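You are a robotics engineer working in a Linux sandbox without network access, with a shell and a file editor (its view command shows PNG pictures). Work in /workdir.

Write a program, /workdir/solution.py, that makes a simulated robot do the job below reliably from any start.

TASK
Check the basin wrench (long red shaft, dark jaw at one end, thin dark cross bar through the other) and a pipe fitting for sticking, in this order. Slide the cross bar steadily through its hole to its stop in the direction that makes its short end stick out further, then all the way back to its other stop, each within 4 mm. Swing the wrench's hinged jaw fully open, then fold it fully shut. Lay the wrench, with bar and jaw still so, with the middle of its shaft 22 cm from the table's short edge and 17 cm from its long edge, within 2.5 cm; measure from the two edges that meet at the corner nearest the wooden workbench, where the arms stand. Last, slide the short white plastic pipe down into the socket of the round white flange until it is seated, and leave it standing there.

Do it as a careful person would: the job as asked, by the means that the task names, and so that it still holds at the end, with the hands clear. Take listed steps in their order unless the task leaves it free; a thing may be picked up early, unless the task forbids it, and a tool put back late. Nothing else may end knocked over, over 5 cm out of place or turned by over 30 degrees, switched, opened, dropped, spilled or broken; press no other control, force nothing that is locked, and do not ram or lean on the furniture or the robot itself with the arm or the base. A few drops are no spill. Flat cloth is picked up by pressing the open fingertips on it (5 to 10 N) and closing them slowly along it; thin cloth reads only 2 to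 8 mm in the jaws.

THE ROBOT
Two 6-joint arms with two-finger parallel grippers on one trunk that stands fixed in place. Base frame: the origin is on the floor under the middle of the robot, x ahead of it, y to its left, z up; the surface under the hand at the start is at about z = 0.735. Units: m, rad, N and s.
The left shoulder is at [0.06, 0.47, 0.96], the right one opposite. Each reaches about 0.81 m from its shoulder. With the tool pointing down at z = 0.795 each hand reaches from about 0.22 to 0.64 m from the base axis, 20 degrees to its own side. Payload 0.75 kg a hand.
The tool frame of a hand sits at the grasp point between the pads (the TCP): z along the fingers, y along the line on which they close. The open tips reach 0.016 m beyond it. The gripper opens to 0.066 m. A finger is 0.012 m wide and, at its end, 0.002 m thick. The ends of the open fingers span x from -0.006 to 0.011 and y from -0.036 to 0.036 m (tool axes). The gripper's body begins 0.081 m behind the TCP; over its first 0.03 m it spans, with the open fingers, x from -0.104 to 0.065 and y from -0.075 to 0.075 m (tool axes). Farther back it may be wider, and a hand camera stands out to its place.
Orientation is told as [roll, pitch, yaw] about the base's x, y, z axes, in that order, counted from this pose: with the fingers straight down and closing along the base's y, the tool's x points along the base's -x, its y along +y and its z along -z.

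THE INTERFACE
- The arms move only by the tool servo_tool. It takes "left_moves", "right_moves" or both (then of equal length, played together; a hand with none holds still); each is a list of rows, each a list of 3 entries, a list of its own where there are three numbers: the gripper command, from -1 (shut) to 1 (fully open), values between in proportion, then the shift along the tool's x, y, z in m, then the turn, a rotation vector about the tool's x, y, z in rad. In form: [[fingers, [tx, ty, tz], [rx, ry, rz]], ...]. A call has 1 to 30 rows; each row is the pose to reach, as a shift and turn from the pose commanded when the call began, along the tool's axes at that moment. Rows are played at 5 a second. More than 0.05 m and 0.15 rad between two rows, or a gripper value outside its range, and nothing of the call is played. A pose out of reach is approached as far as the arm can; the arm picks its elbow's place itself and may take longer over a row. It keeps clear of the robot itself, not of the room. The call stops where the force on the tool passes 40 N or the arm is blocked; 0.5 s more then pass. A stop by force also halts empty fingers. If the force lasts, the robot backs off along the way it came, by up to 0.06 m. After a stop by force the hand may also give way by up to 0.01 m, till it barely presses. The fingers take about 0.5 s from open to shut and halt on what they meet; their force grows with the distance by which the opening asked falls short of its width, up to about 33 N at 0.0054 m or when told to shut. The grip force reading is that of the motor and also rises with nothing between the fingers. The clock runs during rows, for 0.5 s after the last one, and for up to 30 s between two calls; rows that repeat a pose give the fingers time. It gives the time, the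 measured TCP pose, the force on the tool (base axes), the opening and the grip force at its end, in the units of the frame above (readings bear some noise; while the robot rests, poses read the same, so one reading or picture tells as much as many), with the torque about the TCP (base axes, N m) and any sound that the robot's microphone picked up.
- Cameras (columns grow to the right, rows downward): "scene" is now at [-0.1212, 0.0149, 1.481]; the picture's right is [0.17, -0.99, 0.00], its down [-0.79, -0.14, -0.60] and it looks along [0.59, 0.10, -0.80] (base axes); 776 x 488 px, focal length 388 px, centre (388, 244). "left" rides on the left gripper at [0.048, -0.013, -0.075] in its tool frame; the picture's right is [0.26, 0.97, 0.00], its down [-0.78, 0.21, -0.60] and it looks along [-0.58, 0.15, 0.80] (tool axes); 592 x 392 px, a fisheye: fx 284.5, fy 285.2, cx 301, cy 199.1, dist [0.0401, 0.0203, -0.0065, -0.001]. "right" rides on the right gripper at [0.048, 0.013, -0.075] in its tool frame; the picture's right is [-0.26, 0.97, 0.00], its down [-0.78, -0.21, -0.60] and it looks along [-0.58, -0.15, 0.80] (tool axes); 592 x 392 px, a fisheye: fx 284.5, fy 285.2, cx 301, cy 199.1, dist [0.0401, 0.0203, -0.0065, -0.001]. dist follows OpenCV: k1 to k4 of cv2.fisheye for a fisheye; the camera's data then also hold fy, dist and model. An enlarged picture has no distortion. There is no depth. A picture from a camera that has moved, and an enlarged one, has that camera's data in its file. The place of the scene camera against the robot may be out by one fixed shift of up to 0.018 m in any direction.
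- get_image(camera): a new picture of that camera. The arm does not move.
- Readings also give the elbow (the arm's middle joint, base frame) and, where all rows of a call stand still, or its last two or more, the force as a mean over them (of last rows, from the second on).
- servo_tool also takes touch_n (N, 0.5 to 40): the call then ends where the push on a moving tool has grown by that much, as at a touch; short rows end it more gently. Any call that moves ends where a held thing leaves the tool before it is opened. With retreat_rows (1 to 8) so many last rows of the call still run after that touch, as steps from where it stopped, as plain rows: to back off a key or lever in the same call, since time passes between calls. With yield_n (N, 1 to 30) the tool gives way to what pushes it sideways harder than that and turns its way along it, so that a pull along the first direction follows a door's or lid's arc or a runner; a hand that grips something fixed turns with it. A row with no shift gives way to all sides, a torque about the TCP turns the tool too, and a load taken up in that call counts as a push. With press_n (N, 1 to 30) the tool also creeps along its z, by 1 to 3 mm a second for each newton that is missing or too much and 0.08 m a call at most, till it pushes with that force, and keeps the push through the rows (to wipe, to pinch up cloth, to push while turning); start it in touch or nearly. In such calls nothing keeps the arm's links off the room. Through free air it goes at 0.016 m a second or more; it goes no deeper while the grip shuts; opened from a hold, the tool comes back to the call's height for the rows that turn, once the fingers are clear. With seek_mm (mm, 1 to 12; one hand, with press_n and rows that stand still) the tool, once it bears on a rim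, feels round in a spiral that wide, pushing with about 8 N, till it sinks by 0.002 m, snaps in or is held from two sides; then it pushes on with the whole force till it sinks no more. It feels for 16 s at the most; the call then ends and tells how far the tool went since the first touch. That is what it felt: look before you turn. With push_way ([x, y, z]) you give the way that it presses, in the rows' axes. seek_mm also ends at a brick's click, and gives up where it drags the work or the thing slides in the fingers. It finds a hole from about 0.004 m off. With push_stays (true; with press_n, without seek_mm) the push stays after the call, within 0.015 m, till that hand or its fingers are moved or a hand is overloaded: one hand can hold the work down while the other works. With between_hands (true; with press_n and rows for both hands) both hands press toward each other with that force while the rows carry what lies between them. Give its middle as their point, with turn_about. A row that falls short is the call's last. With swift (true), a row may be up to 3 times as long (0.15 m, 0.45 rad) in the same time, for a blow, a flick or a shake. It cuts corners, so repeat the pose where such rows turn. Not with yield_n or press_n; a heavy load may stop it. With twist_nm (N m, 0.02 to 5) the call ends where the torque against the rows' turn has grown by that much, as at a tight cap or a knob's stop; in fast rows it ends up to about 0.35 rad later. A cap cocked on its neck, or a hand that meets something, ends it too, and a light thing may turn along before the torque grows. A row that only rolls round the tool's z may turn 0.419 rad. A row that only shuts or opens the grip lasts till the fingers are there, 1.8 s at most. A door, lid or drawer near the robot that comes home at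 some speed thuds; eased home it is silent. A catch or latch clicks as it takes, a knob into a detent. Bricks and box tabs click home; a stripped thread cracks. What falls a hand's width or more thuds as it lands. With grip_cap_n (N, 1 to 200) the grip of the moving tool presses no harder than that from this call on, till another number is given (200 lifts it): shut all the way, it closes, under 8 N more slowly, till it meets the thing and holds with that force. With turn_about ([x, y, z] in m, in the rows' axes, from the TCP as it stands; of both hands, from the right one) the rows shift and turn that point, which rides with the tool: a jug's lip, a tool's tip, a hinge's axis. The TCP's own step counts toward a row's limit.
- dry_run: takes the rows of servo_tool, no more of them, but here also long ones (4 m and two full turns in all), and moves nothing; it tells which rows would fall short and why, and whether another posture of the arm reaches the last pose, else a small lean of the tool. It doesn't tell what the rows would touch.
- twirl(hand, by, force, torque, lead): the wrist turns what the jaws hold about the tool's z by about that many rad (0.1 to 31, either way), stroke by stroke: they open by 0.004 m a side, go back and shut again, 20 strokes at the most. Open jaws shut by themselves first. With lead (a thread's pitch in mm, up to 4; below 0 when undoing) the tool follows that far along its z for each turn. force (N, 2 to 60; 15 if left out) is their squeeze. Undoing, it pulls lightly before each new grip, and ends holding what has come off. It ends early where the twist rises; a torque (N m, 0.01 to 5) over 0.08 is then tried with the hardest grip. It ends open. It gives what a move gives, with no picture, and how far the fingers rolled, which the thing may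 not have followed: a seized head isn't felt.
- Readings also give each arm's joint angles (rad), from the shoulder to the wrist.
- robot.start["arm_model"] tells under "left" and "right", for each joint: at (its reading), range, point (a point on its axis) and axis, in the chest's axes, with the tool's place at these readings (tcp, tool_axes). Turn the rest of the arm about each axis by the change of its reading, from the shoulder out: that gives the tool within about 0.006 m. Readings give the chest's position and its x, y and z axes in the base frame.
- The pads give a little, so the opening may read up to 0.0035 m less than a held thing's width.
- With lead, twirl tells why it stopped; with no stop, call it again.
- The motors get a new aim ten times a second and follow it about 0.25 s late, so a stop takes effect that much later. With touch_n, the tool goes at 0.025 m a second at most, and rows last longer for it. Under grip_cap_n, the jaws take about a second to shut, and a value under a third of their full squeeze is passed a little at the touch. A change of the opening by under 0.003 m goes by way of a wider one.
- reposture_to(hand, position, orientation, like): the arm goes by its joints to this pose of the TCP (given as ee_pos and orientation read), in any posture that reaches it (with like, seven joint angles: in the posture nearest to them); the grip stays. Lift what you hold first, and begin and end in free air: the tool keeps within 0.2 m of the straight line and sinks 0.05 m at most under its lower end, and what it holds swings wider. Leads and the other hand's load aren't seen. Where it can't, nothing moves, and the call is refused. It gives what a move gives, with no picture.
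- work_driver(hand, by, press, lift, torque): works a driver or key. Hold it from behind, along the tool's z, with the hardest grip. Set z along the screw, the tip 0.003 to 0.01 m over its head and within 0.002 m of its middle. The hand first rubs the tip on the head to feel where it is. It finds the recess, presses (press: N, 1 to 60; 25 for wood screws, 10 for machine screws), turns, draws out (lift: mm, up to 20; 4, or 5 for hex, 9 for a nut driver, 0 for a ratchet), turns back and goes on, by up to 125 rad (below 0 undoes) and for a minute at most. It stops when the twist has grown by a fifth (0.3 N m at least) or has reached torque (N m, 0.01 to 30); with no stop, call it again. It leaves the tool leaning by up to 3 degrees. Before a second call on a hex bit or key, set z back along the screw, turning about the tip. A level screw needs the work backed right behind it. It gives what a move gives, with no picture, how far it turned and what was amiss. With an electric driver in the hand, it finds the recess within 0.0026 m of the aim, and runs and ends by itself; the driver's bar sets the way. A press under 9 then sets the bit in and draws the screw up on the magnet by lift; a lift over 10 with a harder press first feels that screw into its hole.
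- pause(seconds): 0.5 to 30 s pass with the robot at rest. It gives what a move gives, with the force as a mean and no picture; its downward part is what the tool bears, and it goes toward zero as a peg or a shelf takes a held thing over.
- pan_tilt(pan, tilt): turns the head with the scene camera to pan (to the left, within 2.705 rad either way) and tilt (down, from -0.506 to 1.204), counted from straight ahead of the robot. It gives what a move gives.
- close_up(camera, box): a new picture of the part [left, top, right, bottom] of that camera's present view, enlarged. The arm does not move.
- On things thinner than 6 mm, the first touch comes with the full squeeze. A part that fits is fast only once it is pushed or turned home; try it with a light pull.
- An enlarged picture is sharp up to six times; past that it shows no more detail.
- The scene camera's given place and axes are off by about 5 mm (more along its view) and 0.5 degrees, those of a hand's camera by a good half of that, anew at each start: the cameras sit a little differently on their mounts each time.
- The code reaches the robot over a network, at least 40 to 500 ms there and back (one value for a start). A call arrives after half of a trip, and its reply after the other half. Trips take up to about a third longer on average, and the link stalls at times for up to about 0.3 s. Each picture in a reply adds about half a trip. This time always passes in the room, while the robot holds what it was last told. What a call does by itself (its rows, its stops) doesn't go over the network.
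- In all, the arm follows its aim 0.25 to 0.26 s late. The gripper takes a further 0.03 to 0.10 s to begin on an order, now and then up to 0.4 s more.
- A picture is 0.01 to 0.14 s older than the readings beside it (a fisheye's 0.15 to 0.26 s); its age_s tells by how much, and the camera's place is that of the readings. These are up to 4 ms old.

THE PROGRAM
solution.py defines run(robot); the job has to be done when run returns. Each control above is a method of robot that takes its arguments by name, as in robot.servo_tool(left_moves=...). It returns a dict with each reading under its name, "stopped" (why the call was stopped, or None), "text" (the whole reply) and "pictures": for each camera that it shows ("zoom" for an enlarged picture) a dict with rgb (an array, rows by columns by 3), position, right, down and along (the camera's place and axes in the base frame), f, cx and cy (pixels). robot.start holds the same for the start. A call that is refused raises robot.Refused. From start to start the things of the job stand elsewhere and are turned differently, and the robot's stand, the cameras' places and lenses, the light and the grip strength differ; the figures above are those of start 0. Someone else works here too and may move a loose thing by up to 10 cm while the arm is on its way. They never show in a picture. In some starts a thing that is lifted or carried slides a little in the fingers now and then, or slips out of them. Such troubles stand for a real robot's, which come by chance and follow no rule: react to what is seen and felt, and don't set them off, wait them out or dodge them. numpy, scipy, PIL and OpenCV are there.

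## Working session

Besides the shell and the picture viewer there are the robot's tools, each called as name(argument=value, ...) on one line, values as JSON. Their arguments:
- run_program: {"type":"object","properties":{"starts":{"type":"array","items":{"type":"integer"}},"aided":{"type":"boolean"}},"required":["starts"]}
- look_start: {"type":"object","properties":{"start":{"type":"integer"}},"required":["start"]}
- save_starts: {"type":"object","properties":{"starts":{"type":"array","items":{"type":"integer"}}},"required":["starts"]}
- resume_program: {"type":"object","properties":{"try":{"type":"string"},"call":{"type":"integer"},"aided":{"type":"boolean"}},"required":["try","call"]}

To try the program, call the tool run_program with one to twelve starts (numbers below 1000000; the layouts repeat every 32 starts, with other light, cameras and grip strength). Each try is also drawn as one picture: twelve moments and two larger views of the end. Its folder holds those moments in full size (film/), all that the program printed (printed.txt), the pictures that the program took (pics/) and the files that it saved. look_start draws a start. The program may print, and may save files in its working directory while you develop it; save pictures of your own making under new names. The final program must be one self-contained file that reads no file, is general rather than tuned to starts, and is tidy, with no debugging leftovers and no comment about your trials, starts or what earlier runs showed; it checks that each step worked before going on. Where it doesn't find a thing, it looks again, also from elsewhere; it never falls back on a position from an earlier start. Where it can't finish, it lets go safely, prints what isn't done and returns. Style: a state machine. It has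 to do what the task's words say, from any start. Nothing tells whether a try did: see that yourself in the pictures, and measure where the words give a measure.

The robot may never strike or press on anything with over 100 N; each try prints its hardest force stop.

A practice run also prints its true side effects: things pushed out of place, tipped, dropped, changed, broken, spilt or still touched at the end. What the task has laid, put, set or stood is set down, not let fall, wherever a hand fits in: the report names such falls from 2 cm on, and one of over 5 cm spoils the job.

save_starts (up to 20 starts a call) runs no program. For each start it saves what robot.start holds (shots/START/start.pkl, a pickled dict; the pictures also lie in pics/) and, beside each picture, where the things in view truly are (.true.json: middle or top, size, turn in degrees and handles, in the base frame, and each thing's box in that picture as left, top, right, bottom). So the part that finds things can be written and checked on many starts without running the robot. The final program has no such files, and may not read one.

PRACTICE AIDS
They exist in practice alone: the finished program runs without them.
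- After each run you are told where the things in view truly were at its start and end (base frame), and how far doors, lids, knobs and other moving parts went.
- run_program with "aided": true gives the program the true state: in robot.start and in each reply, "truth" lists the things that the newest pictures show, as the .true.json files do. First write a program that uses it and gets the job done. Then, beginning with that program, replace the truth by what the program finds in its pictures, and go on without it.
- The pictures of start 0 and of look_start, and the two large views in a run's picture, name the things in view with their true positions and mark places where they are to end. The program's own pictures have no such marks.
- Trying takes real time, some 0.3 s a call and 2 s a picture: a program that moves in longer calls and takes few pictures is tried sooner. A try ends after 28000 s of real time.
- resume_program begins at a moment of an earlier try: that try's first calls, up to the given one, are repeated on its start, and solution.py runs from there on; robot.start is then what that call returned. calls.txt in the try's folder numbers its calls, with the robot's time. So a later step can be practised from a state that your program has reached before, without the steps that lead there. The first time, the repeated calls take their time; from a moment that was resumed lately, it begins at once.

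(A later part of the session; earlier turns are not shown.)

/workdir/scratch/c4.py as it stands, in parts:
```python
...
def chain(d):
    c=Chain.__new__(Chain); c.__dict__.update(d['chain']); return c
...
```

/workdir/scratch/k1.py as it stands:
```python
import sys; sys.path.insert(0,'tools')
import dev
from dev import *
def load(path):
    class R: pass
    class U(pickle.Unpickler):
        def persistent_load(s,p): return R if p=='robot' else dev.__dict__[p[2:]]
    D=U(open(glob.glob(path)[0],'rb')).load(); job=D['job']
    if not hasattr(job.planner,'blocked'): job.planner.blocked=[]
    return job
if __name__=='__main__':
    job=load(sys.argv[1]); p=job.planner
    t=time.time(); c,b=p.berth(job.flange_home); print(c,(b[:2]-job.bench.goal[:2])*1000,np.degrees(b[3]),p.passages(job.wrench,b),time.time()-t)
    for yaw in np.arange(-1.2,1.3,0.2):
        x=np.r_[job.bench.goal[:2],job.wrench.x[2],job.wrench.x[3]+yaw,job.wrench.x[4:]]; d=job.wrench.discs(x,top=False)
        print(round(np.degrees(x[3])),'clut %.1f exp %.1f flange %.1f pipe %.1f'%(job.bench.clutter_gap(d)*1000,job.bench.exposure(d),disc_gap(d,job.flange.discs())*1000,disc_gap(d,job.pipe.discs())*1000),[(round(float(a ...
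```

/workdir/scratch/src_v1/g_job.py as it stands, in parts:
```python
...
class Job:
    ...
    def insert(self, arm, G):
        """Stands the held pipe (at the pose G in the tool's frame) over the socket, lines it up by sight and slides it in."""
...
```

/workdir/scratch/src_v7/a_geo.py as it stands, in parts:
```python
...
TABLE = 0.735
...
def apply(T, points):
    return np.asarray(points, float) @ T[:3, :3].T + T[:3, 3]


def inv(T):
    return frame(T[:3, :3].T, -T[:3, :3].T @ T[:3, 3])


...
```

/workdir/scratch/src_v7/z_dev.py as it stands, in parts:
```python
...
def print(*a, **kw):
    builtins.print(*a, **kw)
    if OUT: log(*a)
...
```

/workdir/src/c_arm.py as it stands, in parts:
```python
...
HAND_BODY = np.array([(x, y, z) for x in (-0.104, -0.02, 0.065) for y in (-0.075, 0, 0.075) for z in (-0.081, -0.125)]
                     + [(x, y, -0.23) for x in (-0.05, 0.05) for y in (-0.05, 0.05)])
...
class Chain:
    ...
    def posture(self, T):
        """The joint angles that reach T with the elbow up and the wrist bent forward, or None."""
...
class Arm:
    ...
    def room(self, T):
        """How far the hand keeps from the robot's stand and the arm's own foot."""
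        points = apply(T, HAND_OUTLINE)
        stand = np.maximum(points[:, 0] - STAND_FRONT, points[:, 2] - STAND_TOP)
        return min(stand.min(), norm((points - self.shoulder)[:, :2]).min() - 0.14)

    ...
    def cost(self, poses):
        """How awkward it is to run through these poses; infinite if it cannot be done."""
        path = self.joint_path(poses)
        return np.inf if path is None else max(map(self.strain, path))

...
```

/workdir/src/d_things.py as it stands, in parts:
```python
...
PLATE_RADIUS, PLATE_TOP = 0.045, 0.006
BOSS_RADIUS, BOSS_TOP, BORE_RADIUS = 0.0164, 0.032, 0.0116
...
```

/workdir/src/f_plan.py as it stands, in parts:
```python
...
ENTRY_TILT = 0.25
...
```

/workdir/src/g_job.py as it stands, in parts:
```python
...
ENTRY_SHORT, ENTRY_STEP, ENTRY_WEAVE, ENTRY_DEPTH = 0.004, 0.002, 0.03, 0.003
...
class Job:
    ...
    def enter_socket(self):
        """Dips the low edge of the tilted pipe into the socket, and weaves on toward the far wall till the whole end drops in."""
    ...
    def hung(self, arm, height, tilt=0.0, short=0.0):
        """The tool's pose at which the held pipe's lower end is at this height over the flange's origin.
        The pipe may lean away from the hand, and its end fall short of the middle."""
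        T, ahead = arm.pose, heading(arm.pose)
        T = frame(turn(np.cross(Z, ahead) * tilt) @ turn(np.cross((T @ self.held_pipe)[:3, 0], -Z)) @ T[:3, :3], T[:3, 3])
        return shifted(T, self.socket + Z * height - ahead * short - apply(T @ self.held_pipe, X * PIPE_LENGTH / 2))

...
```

```bash
cd /workdir; ls runs/048_start101/ck*; python3 - <<'EOF'
import sys; sys.path.insert(0,'scratch'); sys.path.insert(0,'tools')
from k1 import *
f=sorted(glob.glob('runs/048_start101/ck_*enter_socket.pkl'))[0]
job=load(f); arm=job.in_hand[0].arm
print(np.degrees(arm.chain.range).round().T)
for T in (arm.pose, job.hung(arm,BOSS_TOP,ENTRY_TILT,ENTRY_SHORT), job.hung(arm,PLATE_TOP)):
    print(T[:3,3].round(3),T[:3,2].round(2),arm.cost([T]),np.degrees(arm.chain.posture(inv(arm.base)@T)-arm.zero).round(),'body',round(apply(T,HAND_BODY)[:,2].min()-TABLE,3),'room',round(arm.room(T),3))
EOF
n=$(ls runs/048_start101/ck_*enter_socket.pkl | head -1 | sed 's/.*ck_//; s/_.*//'); sed -n "$((10#$n-5)),$((10#$n+14))p" runs/048_start101/trace.txt | cut -c1-200
```

```text
runs/048_start101/ck_029_survey.pkl
runs/048_start101/ck_035_slide_bar_out.pkl
runs/048_start101/ck_067_slide_bar_back.pkl
runs/048_start101/ck_081_swing_jaw.pkl
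runs/048_start101/ck_098_lay_wrench.pkl
runs/048_start101/ck_134_check_wrench.pkl
runs/048_start101/ck_136_survey.pkl
runs/048_start101/ck_142_seat_pipe.pkl
runs/048_start101/ck_153_find_socket.pkl
runs/048_start101/ck_155_enter_socket.pkl
runs/048_start101/ck_164_push_home.pkl
runs/048_start101/ck_167_find_socket.pkl
runs/048_start101/ck_178_survey.pkl
runs/048_start101/ck_186_seat_pipe.pkl
runs/048_start101/ck_197_find_socket.pkl
runs/048_start101/ck_199_enter_socket.pkl
runs/048_start101/ck_204_push_home.pkl
runs/048_start101/ck_213_check_all.pkl
[[-175. -104.    2. -175. -105. -175.]
 [ 175.   70.  178.  175.  126.  175.]]
[ 0.393 -0.295  0.86 ] [ 0.75 -0.13 -0.65] 0.0 [ 47.  10. 139. -90.  39. -42.] body 0.098 room 0.05
[ 0.388 -0.29   0.842] [ 0.33 -0.06 -0.94] 0.0 [  36.   10.  126.  -25.   32. -113.] body 0.148 room 0.08
[ 0.373 -0.287  0.816] [ 0.55 -0.1  -0.83] 0.019213312920090774 [ 44.  13. 136. -70.  27. -61.] body 0.09 room 0.036
150 servo_tool {} t=346.6 right p=[0.4064, -0.1929, 0.7509] o=[0.035, -0.672, -0.11] F=[-4.6, -3.1, 4.7] T=[-0.26, -0.44, -0.08] w=0.0198 g=32.4 
151 servo_tool {} t=348.9 right p=[0.407, -0.1926, 0.7856] o=[0.04, -0.672, -0.115] F=[8.8, 9.1, -10.1] T=[0.28, 0.18, 0.22] w=0.0197 g=33.1 
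152 servo_tool {} t=355.9 right p=[0.3916, -0.2817, 0.8528] o=[-0.466, 0.702, 2.335] F=[7.9, 10.3, -8.1] T=[0.34, 0.36, 0.16] w=0.0197 g=33.0 
153 servo_tool {} t=358.3 right p=[0.386, -0.2974, 0.8578] o=[-0.049, 0.843, 2.916] F=[8.0, 7.3, -8.1] T=[0.29, 0.32, 0.14] w=0.0197 g=32.7 
154 servo_tool {} t=359.6 right p=[0.3865, -0.2996, 0.8554] o=[-0.04, 0.839, 2.913] F=[-5.8, -9.7, 3.2] T=[0.28, 0.24, 0.32] w=0.0197 g=32.7 
155 close_up {'camera': 'right', 'box': [120, 0, 480, 340]} t=None 1.22 times; it has an f, cx and cy of its own
156 servo_tool {} t=365.3 right p=[0.3843, -0.2895, 0.8565] o=[-0.04, 0.335, 2.932] F=[-10.6, -6.5, 0.2] T=[0.29, -0.3, 0.15] w=0.0197 g=32.9 
157 servo_tool {} t=366.9 right p=[0.3858, -0.2911, 0.8479] o=[-0.035, 0.33, 2.934] F=[1.8, 1.7, 6.3] T=[-0.28, 0.29, -0.17] w=0.0197 g=32.9 
158 servo_tool {} t=368.3 right p=[0.3881, -0.2903, 0.8476] o=[-0.045, 0.339, 2.934] F=[2.0, 3.7, 13.2] T=[-0.54, 0.39, -0.07] w=0.0197 g=33.1 
159 servo_tool {} t=369.8 right p=[0.3887, -0.2898, 0.8474] o=[-0.044, 0.344, 2.941] F=[-2.3, -2.8, 14.4] T=[-0.26, 0.13, -0.18] w=0.0197 g=32.6 
160 servo_tool {} t=372.6 right p=[0.3948, -0.2888, 0.8464] o=[-0.047, 0.357, 2.955] F=[-10.4, -7.5, 14.3] T=[-0.14, -0.12, 0.24] w=0.0198 g=33.9 
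161 servo_tool {} t=375.5 right p=[0.3964, -0.2882, 0.846] o=[-0.05, 0.356, 2.96] F=[-2.7, -2.5, 13.7] T=[-0.55, 0.24, 0.01] w=0.0198 g=33.3 
162 servo_tool {} t=378.3 right p=[0.3992, -0.289, 0.8452] o=[-0.049, 0.355, 2.976] F=[-6.7, -4.1, 14.1] T=[-0.55, 0.15, 0.06] w=0.0197 g=32.3 
163 servo_tool {} t=381.3 right p=[0.4007, -0.2886, 0.8446] o=[-0.047, 0.36, 2.986] F=[-7.7, -6.4, 12.8] T=[-0.27, -0.05, 0.12] w=0.0198 g=33.0 
164 servo_tool {} t=384.1 right p=[0.4036, -0.2891, 0.8438] o=[-0.049, 0.36, 2.99] F=[-2.5, -2.9, 13.0] T=[-0.18, 0.22, -0.03] w=0.0198 g=33.1 
165 servo_tool {} t=387.4 right p=[0.3908, -0.2854, 0.8408] o=[-0.053, 0.594, 2.992] F=[5.4, 1.5, 16.4] T=[-0.32, -0.11, -0.18] w=0.0198 g=32.5 
166 servo_tool {} t=390.2 right p=[0.392, -0.285, 0.8404] o=[-0.051, 0.606, 3.004] F=[0.9, -2.6, 21.3] T=[-0.65, -0.1, -0.17] w=0.02 g=33.1 
167 servo_tool {} t=393.5 right p=[0.3924, -0.282, 0.8823] o=[-0.059, 0.611, 3.002] F=[1.1, -1.1, -9.7] T=[0.33, -0.08, 0.25] w=0.02 g=32.9 
168 servo_tool {} t=395.5 right p=[0.4058, -0.2896, 0.8593] o=[-0.038, 0.574, 3.012] F=[-9.2, -5.9, 3.0] T=[-0.31, 0.01, -0.15] w=0.02 g=33.3 
169 close_up {'camera': 'right', 'box': [120, 0, 480, 340]} t=None 1.22 times; it has an f, cx and cy of its own
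```

```bash
cd /workdir; ls; wc -l src/*.py; cat tools/build.sh
```

```text
__pycache__
pics
runs
scratch
shots
solution.py
src
start0
tools
  182 src/a_geo.py
  140 src/b_fit.py
  341 src/c_arm.py
  345 src/d_things.py
  154 src/e_bench.py
  244 src/f_plan.py
  519 src/g_job.py
   63 src/z_dev.py
 1988 total
#!/bin/bash
# usage: build.sh [extra.py]   |   build.sh final   |   build.sh resume runs/NNN/ck_x.pkl
cd /workdir
if [ "$1" = final ]; then cat src/[a-y]_*.py | grep -v '# dev$' | sed 's/  # final$//' > solution.py
elif [ "$1" = resume ]; then cat src/[a-z]_*.py | grep -v '# final$' > solution.py
cat >> solution.py <<EOT
def run(robot):
    D = restore(Spy(robot), '/workdir/$2')
    D['job'].run_from(getattr(D['job'], D['name']))
EOT
else cat src/[a-z]_*.py $1 | grep -v '# final$' > solution.py; fi
python3 -m py_compile solution.py
```

```bash
cd /workdir; cat src/g_job.py
```

```text
# ---------------------------------------------------------------- the job

CALIBRATION_VIEWS = [(0.24, 0, 0, 0), (0.24, 0.9, -0.3, 0), (0.26, 1.2, -0.2, -0.35), (0.22, 0.3, -0.5, 0.3), (0.28, -0.3, 0, -0.3),
                     (0.24, -1.0, -0.2, 0.3), (0.22, -0.8, -0.4, 0), (0.26, 0, -0.6, 0)]
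SLACK = {SLIDE: 0.002, ANGLE: np.radians(3)}
BAR_OVERSHOOT, JAW_OVERSHOOT = 0.011, np.radians(4)
BAR_PRESS, TOUCH = 9.0, 3.5
GOAL_SLACK = 0.016
FLANGE_LEEWAY = 0.04
PIPE_BOX = (120, 0, 480, 340)
ENTRY_SHORT, ENTRY_STEP, ENTRY_WEAVE, ENTRY_DEPTH = 0.004, 0.002, 0.03, 0.003
TRIES = 7


class Job:
    """A state machine: each state does a piece of work and returns the next state."""

    def __init__(self, robot):
        self.robot = robot
        self.arms = [Arm(robot, side) for side in ('left', 'right')]
        self.bench = Bench(robot)
        self.wrench, self.flange, self.pipe = self.bench.things
        self.planner = Planner(self.bench, [])
        self.steps = {self.slide_bar_out: 'slide the cross bar out to its stop',
                      self.slide_bar_back: 'slide the cross bar back to its other stop',
                      self.swing_jaw: 'swing the jaw open and fold it shut',
                      self.lay_wrench: 'lay the wrench at its place',
                      self.check_wrench: 'check that the bar and the jaw have stayed at their stops',
                      self.seat_pipe: 'seat the pipe in the flange'}
        self.done = set()
        self.visits = collections.Counter()
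        self.out = list(self.arms)
        self.in_hand = self.held_pipe = self.socket = None
        self.flange_home = None
        self.pipe_may_stand = False

    def run(self):
        self.run_from(self.set_up)  # dev
    def run_from(self, state):  # dev
        state = self.set_up  # final
        while state is not None:
            checkpoint(self, state.__name__)  # dev
            self.visits[state] += 1
            if self.visits[state] > TRIES * (4 if state in (self.survey, self.recover) else 1):
                state = self.give_up
            log('==', state.__name__, report(self.robot))  # dev
            try:
                state = state()
                save_kept()  # dev
            except (Trouble, self.robot.Refused) as trouble:
                print('Trouble:', trouble)
                save_kept()  # dev
                state = self.recover

    def next_step(self):
        return next((step for step in self.steps if step not in self.done), self.check_all)

    def finish(self, step):
        self.done.add(step)
        self.planner.tried.clear()

    # ------------------------------------------------------------ states

    def set_up(self):
        """Finds the table, the wrench and its goal; each try looks another way."""
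        bench = self.bench
        self.park()
        bench.find_table((0.0, 0.3, -0.3)[(self.visits[self.set_up] - 1) % 3])
        tiles = bench.tiles()
        if not bench.find(self.wrench, tiles, bench.middles, 0.25):
            raise Trouble('the wrench is not found')
        bench.find_goal(tiles)
        bench.find(self.flange, tiles, bench.middles, 0.25)
        return self.calibrate

    def calibrate(self):
        """Calibrates the arms that reach the work, and lines them up with the scene camera by the things that both see."""
        bench = self.bench
        for arm in self.arms:
            if arm in self.planner.arms or norm((bench.goal - arm.shoulder)[:2]) > 0.7:
                continue
            marks = [(thing, thing.x) for thing in (self.wrench, self.flange) if bench.confirm(thing)]
            target = (bench.goal + self.wrench.x[:3]) / 2
            poses = [arm.viewpoint(target, *view) for view in CALIBRATION_VIEWS]
            views = [self.look_from(arm, T) for T in poses if T is not None]
            self.park()
            if len(views) < 6 or not arm.calibrate(views):
                raise Trouble('the %s arm could not be calibrated' % arm.side)
            self.line_up(arm, views, [thing for thing, x in marks if bench.confirm(thing) and norm((thing.x - x)[:2]) < 0.003])
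            self.planner.arms.append(arm)
        return self.survey

    def survey(self):
        """Finds where everything lies now."""
        bench = self.bench
        self.park()
        tiles = bench.tiles()
        for thing in bench.things:
            if thing is self.pipe and self.pipe_may_stand and self.pipe_stands():
                continue
            if not bench.confirm(thing) and not (bench.find(thing, tiles, bench.middles, 0.25) and bench.confirm(thing)):
                self.sweep(thing)
        if self.flange_home is None or norm((self.flange.x - self.flange_home)[:2]) > FLANGE_LEEWAY + 0.008:
            self.flange_home = self.flange.x
        bench.map_clutter(tiles)
        return self.next_step()

    def slide_bar_out(self):
        return self.slide_bar(self.slide_bar_out, BAR_TRAVEL, BAR_TRAVEL + BAR_OVERSHOOT)

    def slide_bar_back(self):
        return self.slide_bar(self.slide_bar_back, 0.0, -BAR_OVERSHOOT)

    def swing_jaw(self):
        """Swings the jaw to its open stop and back in one grip, for it does not stay open by itself."""
        wrench = self.wrench
        plan = self.plan_with_room(lambda x: self.planner.swinging(x, JAW_TRAVEL + JAW_OVERSHOOT))
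        arm, T = plan.arm, self.grasp(plan)
        self.in_hand = None
        arm.follow(jaw_stroke(wrench.x, T, JAW_TRAVEL + JAW_OVERSHOOT), free=False)
        log('   stroke', arm.width, report(self.robot))  # dev
        wrench.x[ANGLE] = JAW_TRAVEL
        seen = wrench.track([arm.look()]) or self.bench.confirm(wrench)
        wrench.x[ANGLE] = wrap(yaw_of(arm.pose @ inv(plan.hold)) - wrench.x[3])
        log('   open', seen, np.degrees(wrench.x[ANGLE]).round(1), report(self.robot))  # dev
        opened = seen and self.holds(plan) and wrench.x[ANGLE] > JAW_TRAVEL - SLACK[ANGLE]
        arm.follow(jaw_stroke(wrench.x, arm.pose, -JAW_OVERSHOOT), free=False)
        log('   stroke', arm.width, report(self.robot))  # dev
        if self.ends_at(plan, ANGLE, 0.0) and opened:
            self.finish(self.swing_jaw)
        return self.next_step()

    def lay_wrench(self):
        """Clears the wrench's place of the pipe and the flange, then carries it there."""
        planner, wrench, flange, pipe = self.planner, self.wrench, self.flange, self.pipe
        self.plan_with_room(planner.lifting)
        _, berth = planner.berth(self.flange_home)
        if berth is None:
            raise Trouble('the wrench cannot be carried to its place')
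        log('berth', round(_, 2), ((berth[:2] - self.bench.goal[:2]) * 1000).round(), np.degrees(berth[3]).round())  # dev
        taken = wrench.discs(berth) + [0, 0, 0, 0.006]
        moves = [(wrench, berth)]
        if disc_gap(flange.discs(top=False), taken) < -0.002:
            options = planner.places(flange, self.flange_home, FLANGE_LEEWAY, 0.004, 0)
            moves.insert(0, (flange, planner.free_place(flange, options, taken, but=(wrench, pipe), margin=0)[1]))
            taken = np.vstack([taken, flange.discs(moves[0][1])])
        if disc_gap(pipe.discs(top=False), taken) < 0.002:
            moves.insert(0, (pipe, self.pipe_place(taken)[1]))
        for thing, target in moves:
            self.carry(thing, target)
        self.finish(self.lay_wrench)
        return self.check_wrench

    def check_wrench(self):
        """Makes sure of the wrench's place, and that the bar and the jaw have stayed at their stops."""
        wrench = self.wrench
        self.park()
        if not self.bench.confirm(wrench):
            raise Trouble('the wrench is not where it was laid')
        if not self.wrench_lies_right():
            self.done.discard(self.lay_wrench)
        for j, step, point in ((SLIDE, self.slide_bar_back, (-0.115, -0.005, 0)), (ANGLE, self.swing_jaw, (0.13, -0.01, 0))):
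            slack = SLACK[j] * (1.0 if self.visits[self.check_wrench] == 1 else 1.5)
            if not (wrench.seen[j] and wrench.x[j] < slack):
                self.inspect(apply(wrench.pose, point), j)
            if wrench.x[j] > slack:
                self.done -= {step, self.lay_wrench}
        if self.lay_wrench in self.done:
            self.finish(self.check_wrench)
        return self.survey

    def seat_pipe(self):
        """Takes up the pipe, from a better place if need be, and turns it upright by the socket."""
        planner, pipe = self.planner, self.pipe
        plan = planner.seating_cost()(pipe.x)
        if plan.cost > 2.0:
            cost, place = self.pipe_place(np.zeros((0, 4)))
            if cost < plan.cost - 0.5:
                self.carry(pipe, place)
                return self.seat_pipe
        arm = plan.arm
        self.grasp(plan)
        _, T = planner.seat(arm, plan.hold)
        self.held_pipe, self.socket = held_frame(inv(plan.hold), T), self.flange.x[:3]
        arm.go(raised(arm.pose, 0.035), 0.007)
        self.pipe_may_stand = True
        arm.travel(past_socket(T), 0.045, apply(self.held_pipe, Pipe.bodies[0][0][0]))
        return self.find_socket

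    def find_socket(self):
        """Looks at the held pipe, and at the socket past it."""
        arm = self.in_hand[0].arm
        arm.go(past_socket(self.hung(arm, PLATE_TOP)), 0.006)
        view = arm.look(PIPE_BOX)
        self.sight_pipe(arm, view)
        self.socket = self.sight_socket(arm, view, 1.25)
        log('   off', ((self.pipe_end(arm) - self.socket - Z * BOSS_TOP) * 1000).round(1), report(self.robot).split('|', 3)[-1])  # dev
        keep('insert', [view], G=self.held_pipe, tool=arm.pose, socket=self.socket, mount=arm.mount, first=True)  # dev
        return self.enter_socket

    def enter_socket(self):
        """Dips the low edge of the tilted pipe into the socket, and weaves on toward the far wall till the whole end drops in."""
        arm = self.in_hand[0].arm
        for height in (0.015, 0.007, 0.003, 0):
            arm.go(self.hung(arm, BOSS_TOP + height, ENTRY_TILT, ENTRY_SHORT), 0.004, free=height > 0.005)
        for stage in range(5):
            arm.follow([self.hung(arm, BOSS_TOP - ENTRY_DEPTH - 0.0008 * s, ENTRY_TILT, ENTRY_SHORT - s * ENTRY_STEP)
                        @ frame(turn(Z * ENTRY_WEAVE * np.sin(2 * np.pi * s))) for s in stage + np.linspace(0, 1, 9)], free=False)
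            log('   weave', ((self.pipe_end(arm) - self.socket - Z * BOSS_TOP) * 1000).round(1), report(self.robot).split('|', 3)[-1])  # dev
            if self.pipe_end(arm)[2] < self.socket[2] + BOSS_TOP - ENTRY_DEPTH:
                break
        self.socket = np.r_[self.pipe_end(arm)[:2], self.socket[2]]
        return self.push_home

    def push_home(self):
        """Sets the pipe upright, slides it down till it bears on its seat, and lets go."""
        arm = self.in_hand[0].arm
        arm.go(self.hung(arm, BOSS_TOP - 0.01), 0.002, free=False)
        for height, push, slack in ((BOSS_TOP - 0.014, 0, 0.007), (PLATE_TOP, 0.005, 0.005)):
            T = self.hung(arm, height)
            arm.go(raised(T, -push), 0.002, free=False)
            log('   in', (gap(T, arm.pose) * 1000).round(1), report(self.robot))  # dev
            if arm.pose[2, 3] > T[2, 3] + slack:
                arm.go(raised(arm.pose, 0.04), 0.004)
                return self.find_socket
        socket = self.sight_socket(arm, arm.look(PIPE_BOX), 1.1)
        if norm((socket - self.pipe_end(arm))[:2]) > 0.008:
            raise Trouble('the pipe is not in the socket')
        self.flange.x = np.r_[socket[:2], self.flange.x[2:]]
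        self.let_go(arm, 0.045, -arm.pose[:3, 2])
        arm.go(raised(arm.pose, 0.07))
        return self.check_all

    def check_all(self):
        """With the hands clear, makes sure that everything holds."""
        self.park()
        if not self.pipe_stands():
            raise Trouble('the pipe is not seated')
        if not (self.bench.confirm(self.wrench) and self.wrench_lies_right()):
            self.done.discard(self.check_wrench)
            raise Trouble('the wrench is not at its place')
        print('The job is done.')

    def recover(self):
        self.free_hands()
        if self.bench.goal is None:
            return self.set_up
        return self.survey if self.visits[self.survey] else self.calibrate

    def give_up(self):
        try:
            self.free_hands()
            self.park()
        except (Trouble, self.robot.Refused) as trouble:
            print('Trouble:', trouble)
        print('Not done:', '; '.join(text for step, text in self.steps.items() if step not in self.done) or 'the last check')

    # ------------------------------------------------------------ looking

    def look_from(self, arm, T):
        self.bring(arm, T)
        return arm.look()

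    def line_up(self, arm, views, things):
        """Shifts and turns an arm's frame so that it has these things where the scene camera has them."""
        for thing in things:
            keep('track', views, name=thing.name, x=thing.x, radius=0.06)  # dev
            seen = thing.in_depth(views, 0.06)
            if seen is not None:
                arm.base = flat_frame(*thing.x[:3], thing.x[3] - seen[3]) @ frame(p=-seen[:3])
                log('lined up', arm.side, thing.name, ((thing.x - seen)[:4] * 1000).round(1))  # dev
                return
        raise Trouble('the %s arm could not be lined up with the scene camera' % arm.side)

    def sweep(self, thing):
        """Looks for a thing with the hands' cameras, all over the table within reach, the nearest places first."""
        bench = self.bench
        targets = [bench.goal + (dx, dy, 0) for dx in (-0.17, 0, 0.17) for dy in np.arange(-2, 3) * 0.17]
        for target in sorted(targets, key=lambda p: norm((p - thing.x[:3])[:2])):
            arm = min(self.planner.arms, key=lambda a: norm(a.shoulder - target))
            T = arm.viewpoint(target, 0.25) if bench.table.inside(target) > -0.03 else None
            if T is not None and bench.find(thing, [self.look_from(arm, T)], [target], 0.14):
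                return
        raise Trouble('the %s is not found' % thing.name)

    def inspect(self, point, j):
        """Measures the bar or the jaw from close by."""
        wrench = self.wrench
        options = [(arm.cost([T]) + (arm not in self.out), arm, T) for arm in self.planner.arms for yaw in (0, 0.7, -0.7)
                   for T in [arm.viewpoint(point, 0.19, yaw)] if T is not None]
        for _, arm, T in sorted(options, key=first_of)[:3]:
            if wrench.track([self.look_from(arm, T)]) and wrench.seen[j]:
                return
        raise Trouble('the wrench is unclear')

    def wrench_lies_right(self):
        log('off goal', ((self.wrench.x[:2] - self.bench.goal[:2]) * 1000).round(1))  # dev
        return norm(self.wrench.x[:2] - self.bench.goal[:2]) < GOAL_SLACK

    def pipe_stands(self):
        """Tells, and keeps in mind, whether the scene camera shows the pipe seated."""
        flange = self.flange
        view = self.bench.look(flange.x, 0.14)
        keep('stands', [view], x=flange.x)  # dev
        self.done.discard(self.seat_pipe)
        for dx, dy in itertools.product((0, -0.006, 0.006), repeat=2):
            fit = Fit([view], STANDING, standing_poses, np.r_[flange.x[:2] + (dx, dy), 0, 0, 0], STANDING_SPREAD, flange.reaches)
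            log('   stands', (fit.x * 1000).round(1), [round(float(fit.support(b)), 2) for b in range(3)])  # dev
            if fit.support(0) > 0.5 and fit.support(2) > 0.85 and abs(fit.x[2]) < 0.003:
                self.done.add(self.seat_pipe)
                self.pipe.x = np.r_[fit.x[:2], self.pipe.x[2:]]
                return True
        return False

    # ------------------------------------------------------------ moving

    def bring(self, arm, T):
        """Takes an empty hand to a pose, with the other arm out of the way."""
        self.park(but=arm)
        far = arm not in self.out
        self.out = [arm]
        arm.travel(T, 0.22 if far else 0.14 if self.pipe_may_stand else TALL_CLUTTER + 0.005)

    def park(self, but=None):
        for arm in [arm for arm in self.out if arm is not but]:
            arm.travel(frame(DOWN, (0.3, np.sign(arm.shoulder[1]) * 0.55, 1.05)), 0.25)
            self.out.remove(arm)

    def approach(self, plan):
        """Hovers over a grip till the hand's camera shows that the thing lies still under it. Gives the grip's pose."""
        if plan.arm is None:
            raise Trouble('no hand can take a grip that is needed')
        arm, thing = plan.arm, plan.thing
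        T = thing.poses(thing.x)[plan.part] @ plan.hold
        log('plan', thing.name, plan.part, round(plan.cost, 2), arm.side, np.degrees(arm.joint_path([T])[0]).round())  # dev
        self.planner.tried.append((arm, T))
        for _ in range(5):
            if not thing.track([self.look_from(arm, raised(T, HOVER))]):
                thing.missed()
                raise Trouble('the %s is not where it was' % thing.name)
            last, T = T, thing.poses(thing.x)[plan.part] @ plan.hold
            if norm(gap(last, T)[:3]) < 0.005:
                return T
        raise Trouble('the %s does not lie still' % thing.name)

    def grasp(self, plan):
        """Comes down on a grip, eases off the table if the fingertips bear on it, and shuts them. Gives the pose of the grip as taken."""
        arm, T = plan.arm, self.approach(plan)
        arm.grip(plan.grip.opening)
        arm.go(raised(T, 0.03))
        bearings = []
        for height in (0.02, 0.01, 0):
            bearings.append(arm.bearing)
            arm.go(raised(T, height), 0.005, free=height > 0)
            if arm.pose[2, 3] - T[2, 3] > height + 0.003:
                arm.go(raised(T, height - 0.001), free=False)
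            log('   down', (gap(raised(T, height), arm.pose) * 1000).round(1))  # dev
            if arm.pose[2, 3] - T[2, 3] > height + 0.0045:
                raise Trouble('the fingers came down on something')
        if arm.bearing > np.mean(bearings) + TOUCH:
            log('   touch', bearings, arm.bearing)  # dev
            arm.go(raised(T, arm.pose[2, 3] - T[2, 3] + 0.0015))
        arm.grip(0)
        log('   held', arm.width, (gap(T, arm.pose) * 1000).round(1), report(self.robot))  # dev
        if not self.holds(plan):
            plan.thing.missed()
            raise Trouble('the fingers missed the %s' % plan.thing.name)
        self.in_hand = plan, raised(T, arm.pose[2, 3] - T[2, 3])
        return self.in_hand[1]

    def let_go(self, arm, opening, way=Z):
        arm.relax()
        arm.grip(opening)
        self.in_hand = None
        arm.go(shifted(arm.pose, way * HOVER), 0.012)
        arm.grip(OPEN)

    def holds(self, plan):
        return abs(plan.arm.width - plan.grip.width) < 0.004

    def slide_bar(self, step, stop, beyond):
        """Slides the bar against a stop in one even stroke, pressing it down lightly so that the wrench stays put."""
        wrench = self.wrench
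        plan = self.plan_with_room(lambda x: self.planner.sliding(x, beyond))
        T = self.grasp(plan)
        self.in_hand = None
        pressed = raised(T, -plan.arm.give(BAR_PRESS))
        log('   press', round(plan.arm.give(BAR_PRESS) * 1000, 1))  # dev
        plan.arm.follow([pressed] * 2 + bar_stroke(wrench.x, pressed, beyond), free=False)
        log('   stroke', (gap(bar_stroke(wrench.x, T, beyond)[-1], plan.arm.pose) * 1000).round(1), plan.arm.width, report(self.robot))  # dev
        if self.ends_at(plan, SLIDE, stop):
            self.finish(step)
        return self.next_step()

    def ends_at(self, plan, j, stop):
        """Lets go of the bar or the jaw, and tells whether it is seen at this stop."""
        wrench, point = self.wrench, plan.arm.pose[:3, 3]
        wrench.x[j] = stop
        self.let_go(plan.arm, plan.grip.opening)
        if not (wrench.track([plan.arm.look()]) and wrench.seen[j]):
            self.inspect(point, j)
        return (wrench.x[j] > stop - SLACK[j]) if stop else (wrench.x[j] < SLACK[j])

    def plan_with_room(self, plan_at):
        """The plan for some work on the wrench. Where that is cramped, it is first carried to a better place, well off its goal."""
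        wrench, planner = self.wrench, self.planner
        plan = plan_at(wrench.x)
        if plan.cost > 1.8:
            options = [x for x in planner.places(wrench, wrench.x, 0.2, 0.02, 0.7) if norm(x[:2] - self.bench.goal[:2]) > 0.045]
            cost, place = planner.free_place(wrench, options, np.zeros((0, 4)), lambda x: plan_at(x).cost,
                                             lambda x: 0.4 * planner.swinging(x, JAW_TRAVEL).cost, lambda x: 0.3 * planner.lifting(x).cost)
            log('room', round(plan.cost, 2), round(cost, 2), place)  # dev
            if cost < plan.cost - 0.2:
                self.carry(wrench, place)
                return plan_at(wrench.x)
        return plan

    def pipe_place(self, avoid):
        seating = self.planner.seating_cost()
        options = self.planner.places(self.pipe, self.pipe.x, 0.26, 0.02, 1.5)
        return self.planner.free_place(self.pipe, options, avoid, lambda x: seating(x).cost)

    def carry(self, thing, target):
        """Carries a thing low over the table and sets it down."""
        if target is None:
            raise Trouble('there is no place for the %s' % thing.name)
        plan = self.planner.carrying(thing, target)
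        arm, T = plan.arm, self.grasp(plan)
        _, lift = self.planner.passage(thing, target, self.planner.passages(thing, target), arm, T)
        way = carried(thing, target, T, 0.01 if lift else 0.004, 0.05)
        E = way[-1]
        if lift:
            arm.weight = thing.weight
            arm.go(raised(T, LOW_LIFT), 0.005)
            log('   lifted', lift, (gap(raised(T, LOW_LIFT), arm.pose) * 1000).round(1), report(self.robot))  # dev
            if arm.pose[2, 3] < T[2, 3] + LOW_LIFT / 2:
                arm.strength = arm.moment(arm.q + arm.zero, thing.weight) - 0.4
                raise Trouble('the %s is too heavy at this reach' % thing.name)
            arm.go(raised(T, lift), 0.006)
        arm.follow([raised(P, lift) for P in way], free=lift > 0)
        log('   carried', (gap(raised(E, lift), arm.pose) * 1000).round(1), arm.width, report(self.robot))  # dev
        if norm(gap(raised(E, lift), arm.pose)[:2]) > 0.012 or not self.holds(plan):
            self.planner.blocked.append((thing, lift))
            raise Trouble('the %s caught on something' % thing.name)
        self.in_hand = plan, E
        arm.go(raised(E, min(lift, 0.007)), 0.004, free=lift > 0)
        arm.go(raised(E, -0.002), 0.0025, free=False)
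        log('   set', (gap(E, arm.pose) * 1000).round(1), report(self.robot))  # dev
        self.let_go(arm, plan.grip.opening)
        thing.x = np.r_[target[:4], thing.x[4:]]
        if not thing.track([arm.look()]):
            raise Trouble('the %s is not where it was set down' % thing.name)

    def pipe_end(self, arm):
        return apply(arm.pose @ self.held_pipe, X * PIPE_LENGTH / 2)

    def hung(self, arm, height, tilt=0.0, short=0.0):
        """The tool's pose at which the held pipe's lower end is at this height over the flange's origin.
        The pipe may lean away from the hand, and its end fall short of the middle."""
        T, ahead = arm.pose, heading(arm.pose)
        T = frame(turn(np.cross(Z, ahead) * tilt) @ turn(np.cross((T @ self.held_pipe)[:3, 0], -Z)) @ T[:3, :3], T[:3, 3])
        return shifted(T, self.socket + Z * height - ahead * short - apply(T @ self.held_pipe, X * PIPE_LENGTH / 2))

    def sight_pipe(self, arm, view):
        """Corrects the pipe's pose in the tool's frame. The pads centre it, but it may have slid or tipped between them."""
        view = copy.copy(view)
        view.pose, view.features = arm.mount, edge_features(view.rgb, 0.5)

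        def poses(x):
            return [self.held_pipe @ frame(turn([0, x[3], x[4]]), x[:3])]

        def fit(along, tilt, play):
            return Fit([view], Pipe.bodies, poses, [along, 0, 0, tilt, 0], [0.003, 0.0006, 0.002, play, 0.01], FINE_REACHES[1:])

        firm = [fit(along, 0, 0) for along in np.arange(-7, 8) * 0.002]
        tipped = [fit(along, tilt, 0.03) for along in np.arange(-4, 5) * 0.003 for tilt in (0.05, -0.05, 0.15, -0.15, 0.25, -0.25)]
        best = max(firm + tipped, key=lambda f: f.support() - 0.4 * abs(f.x[3]) - 3 * abs(f.x[0]))
        log('   pipe', (best.x * 1000).round(1), round(float(best.support()), 2))  # dev
        if best.support() < 0.55 or not self.holds(self.in_hand[0]):
            raise Trouble('the pipe is not in the fingers as it should be')
        self.held_pipe = poses(best.x * [1, 0, 1, 1, 0])[0]

    def sight_socket(self, arm, view, least):
        """The flange's place, as this hand sees it past the pipe. Its plate and its boss must have this much support together."""
        flange, pipe_pose = self.flange, view.pose @ inv(arm.mount) @ self.held_pipe
        fit = max((Fit([view], flange.bodies + [Pipe.bodies[0][:1]], lambda x: flange.poses(np.r_[x, 0]) + [pipe_pose],
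                       self.socket + (dx, dy, 0), (0.005, 0.005, 0.002), FINE_REACHES)
                   for dx, dy in itertools.product(np.arange(-2, 3) * 0.005, repeat=2)), key=lambda f: f.support(0) + f.support(1))
        log('   socket', ((fit.x - self.socket) * 1000).round(1), [round(float(fit.support(b)), 2) for b in range(2)])  # dev
        if fit.support(0) + fit.support(1) < least:
            raise Trouble('the flange is not where it was')
        return fit.x

    def free_hands(self):
        """Sets down what a hand holds, opens the fingers and lifts them clear."""
        held, self.in_hand = self.in_hand, None
        if held is not None and held[0].arm.width > held[0].grip.width - 0.004:
            plan, T = held
            arm = plan.arm
            load = apply(inv(plan.hold), np.vstack([part[0] for part in plan.thing.bodies[0]]))
            if (arm.pose @ inv(plan.hold))[2, 2] < 0.8:
                arm.go(raised(arm.pose, 0.04), 0.005)
                arm.travel(raised(T, 0.03), 0.045, load)
            arm.go(raised(T, max(0.0, arm.pose[2, 3] - T[2, 3])), 0.01)
            arm.go(T, 0.003, free=False)
        for arm in self.out:
            if arm.fingers < 1:
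                self.let_go(arm, max(arm.width + 0.015, 0.03))


def held_frame(G, T):
    """The held pipe's pose in the tool's frame, with +x toward the end that is down at the tool's pose T, and y along the tool's."""
    axis = G[:3, 0] * -np.sign((T @ G)[2, 0])
    return frame(np.array([axis, Y, np.cross(axis, Y)]).T, G[:3, 3])


def run(robot):
    robot = Spy(robot)  # dev
    Job(robot).run()
```

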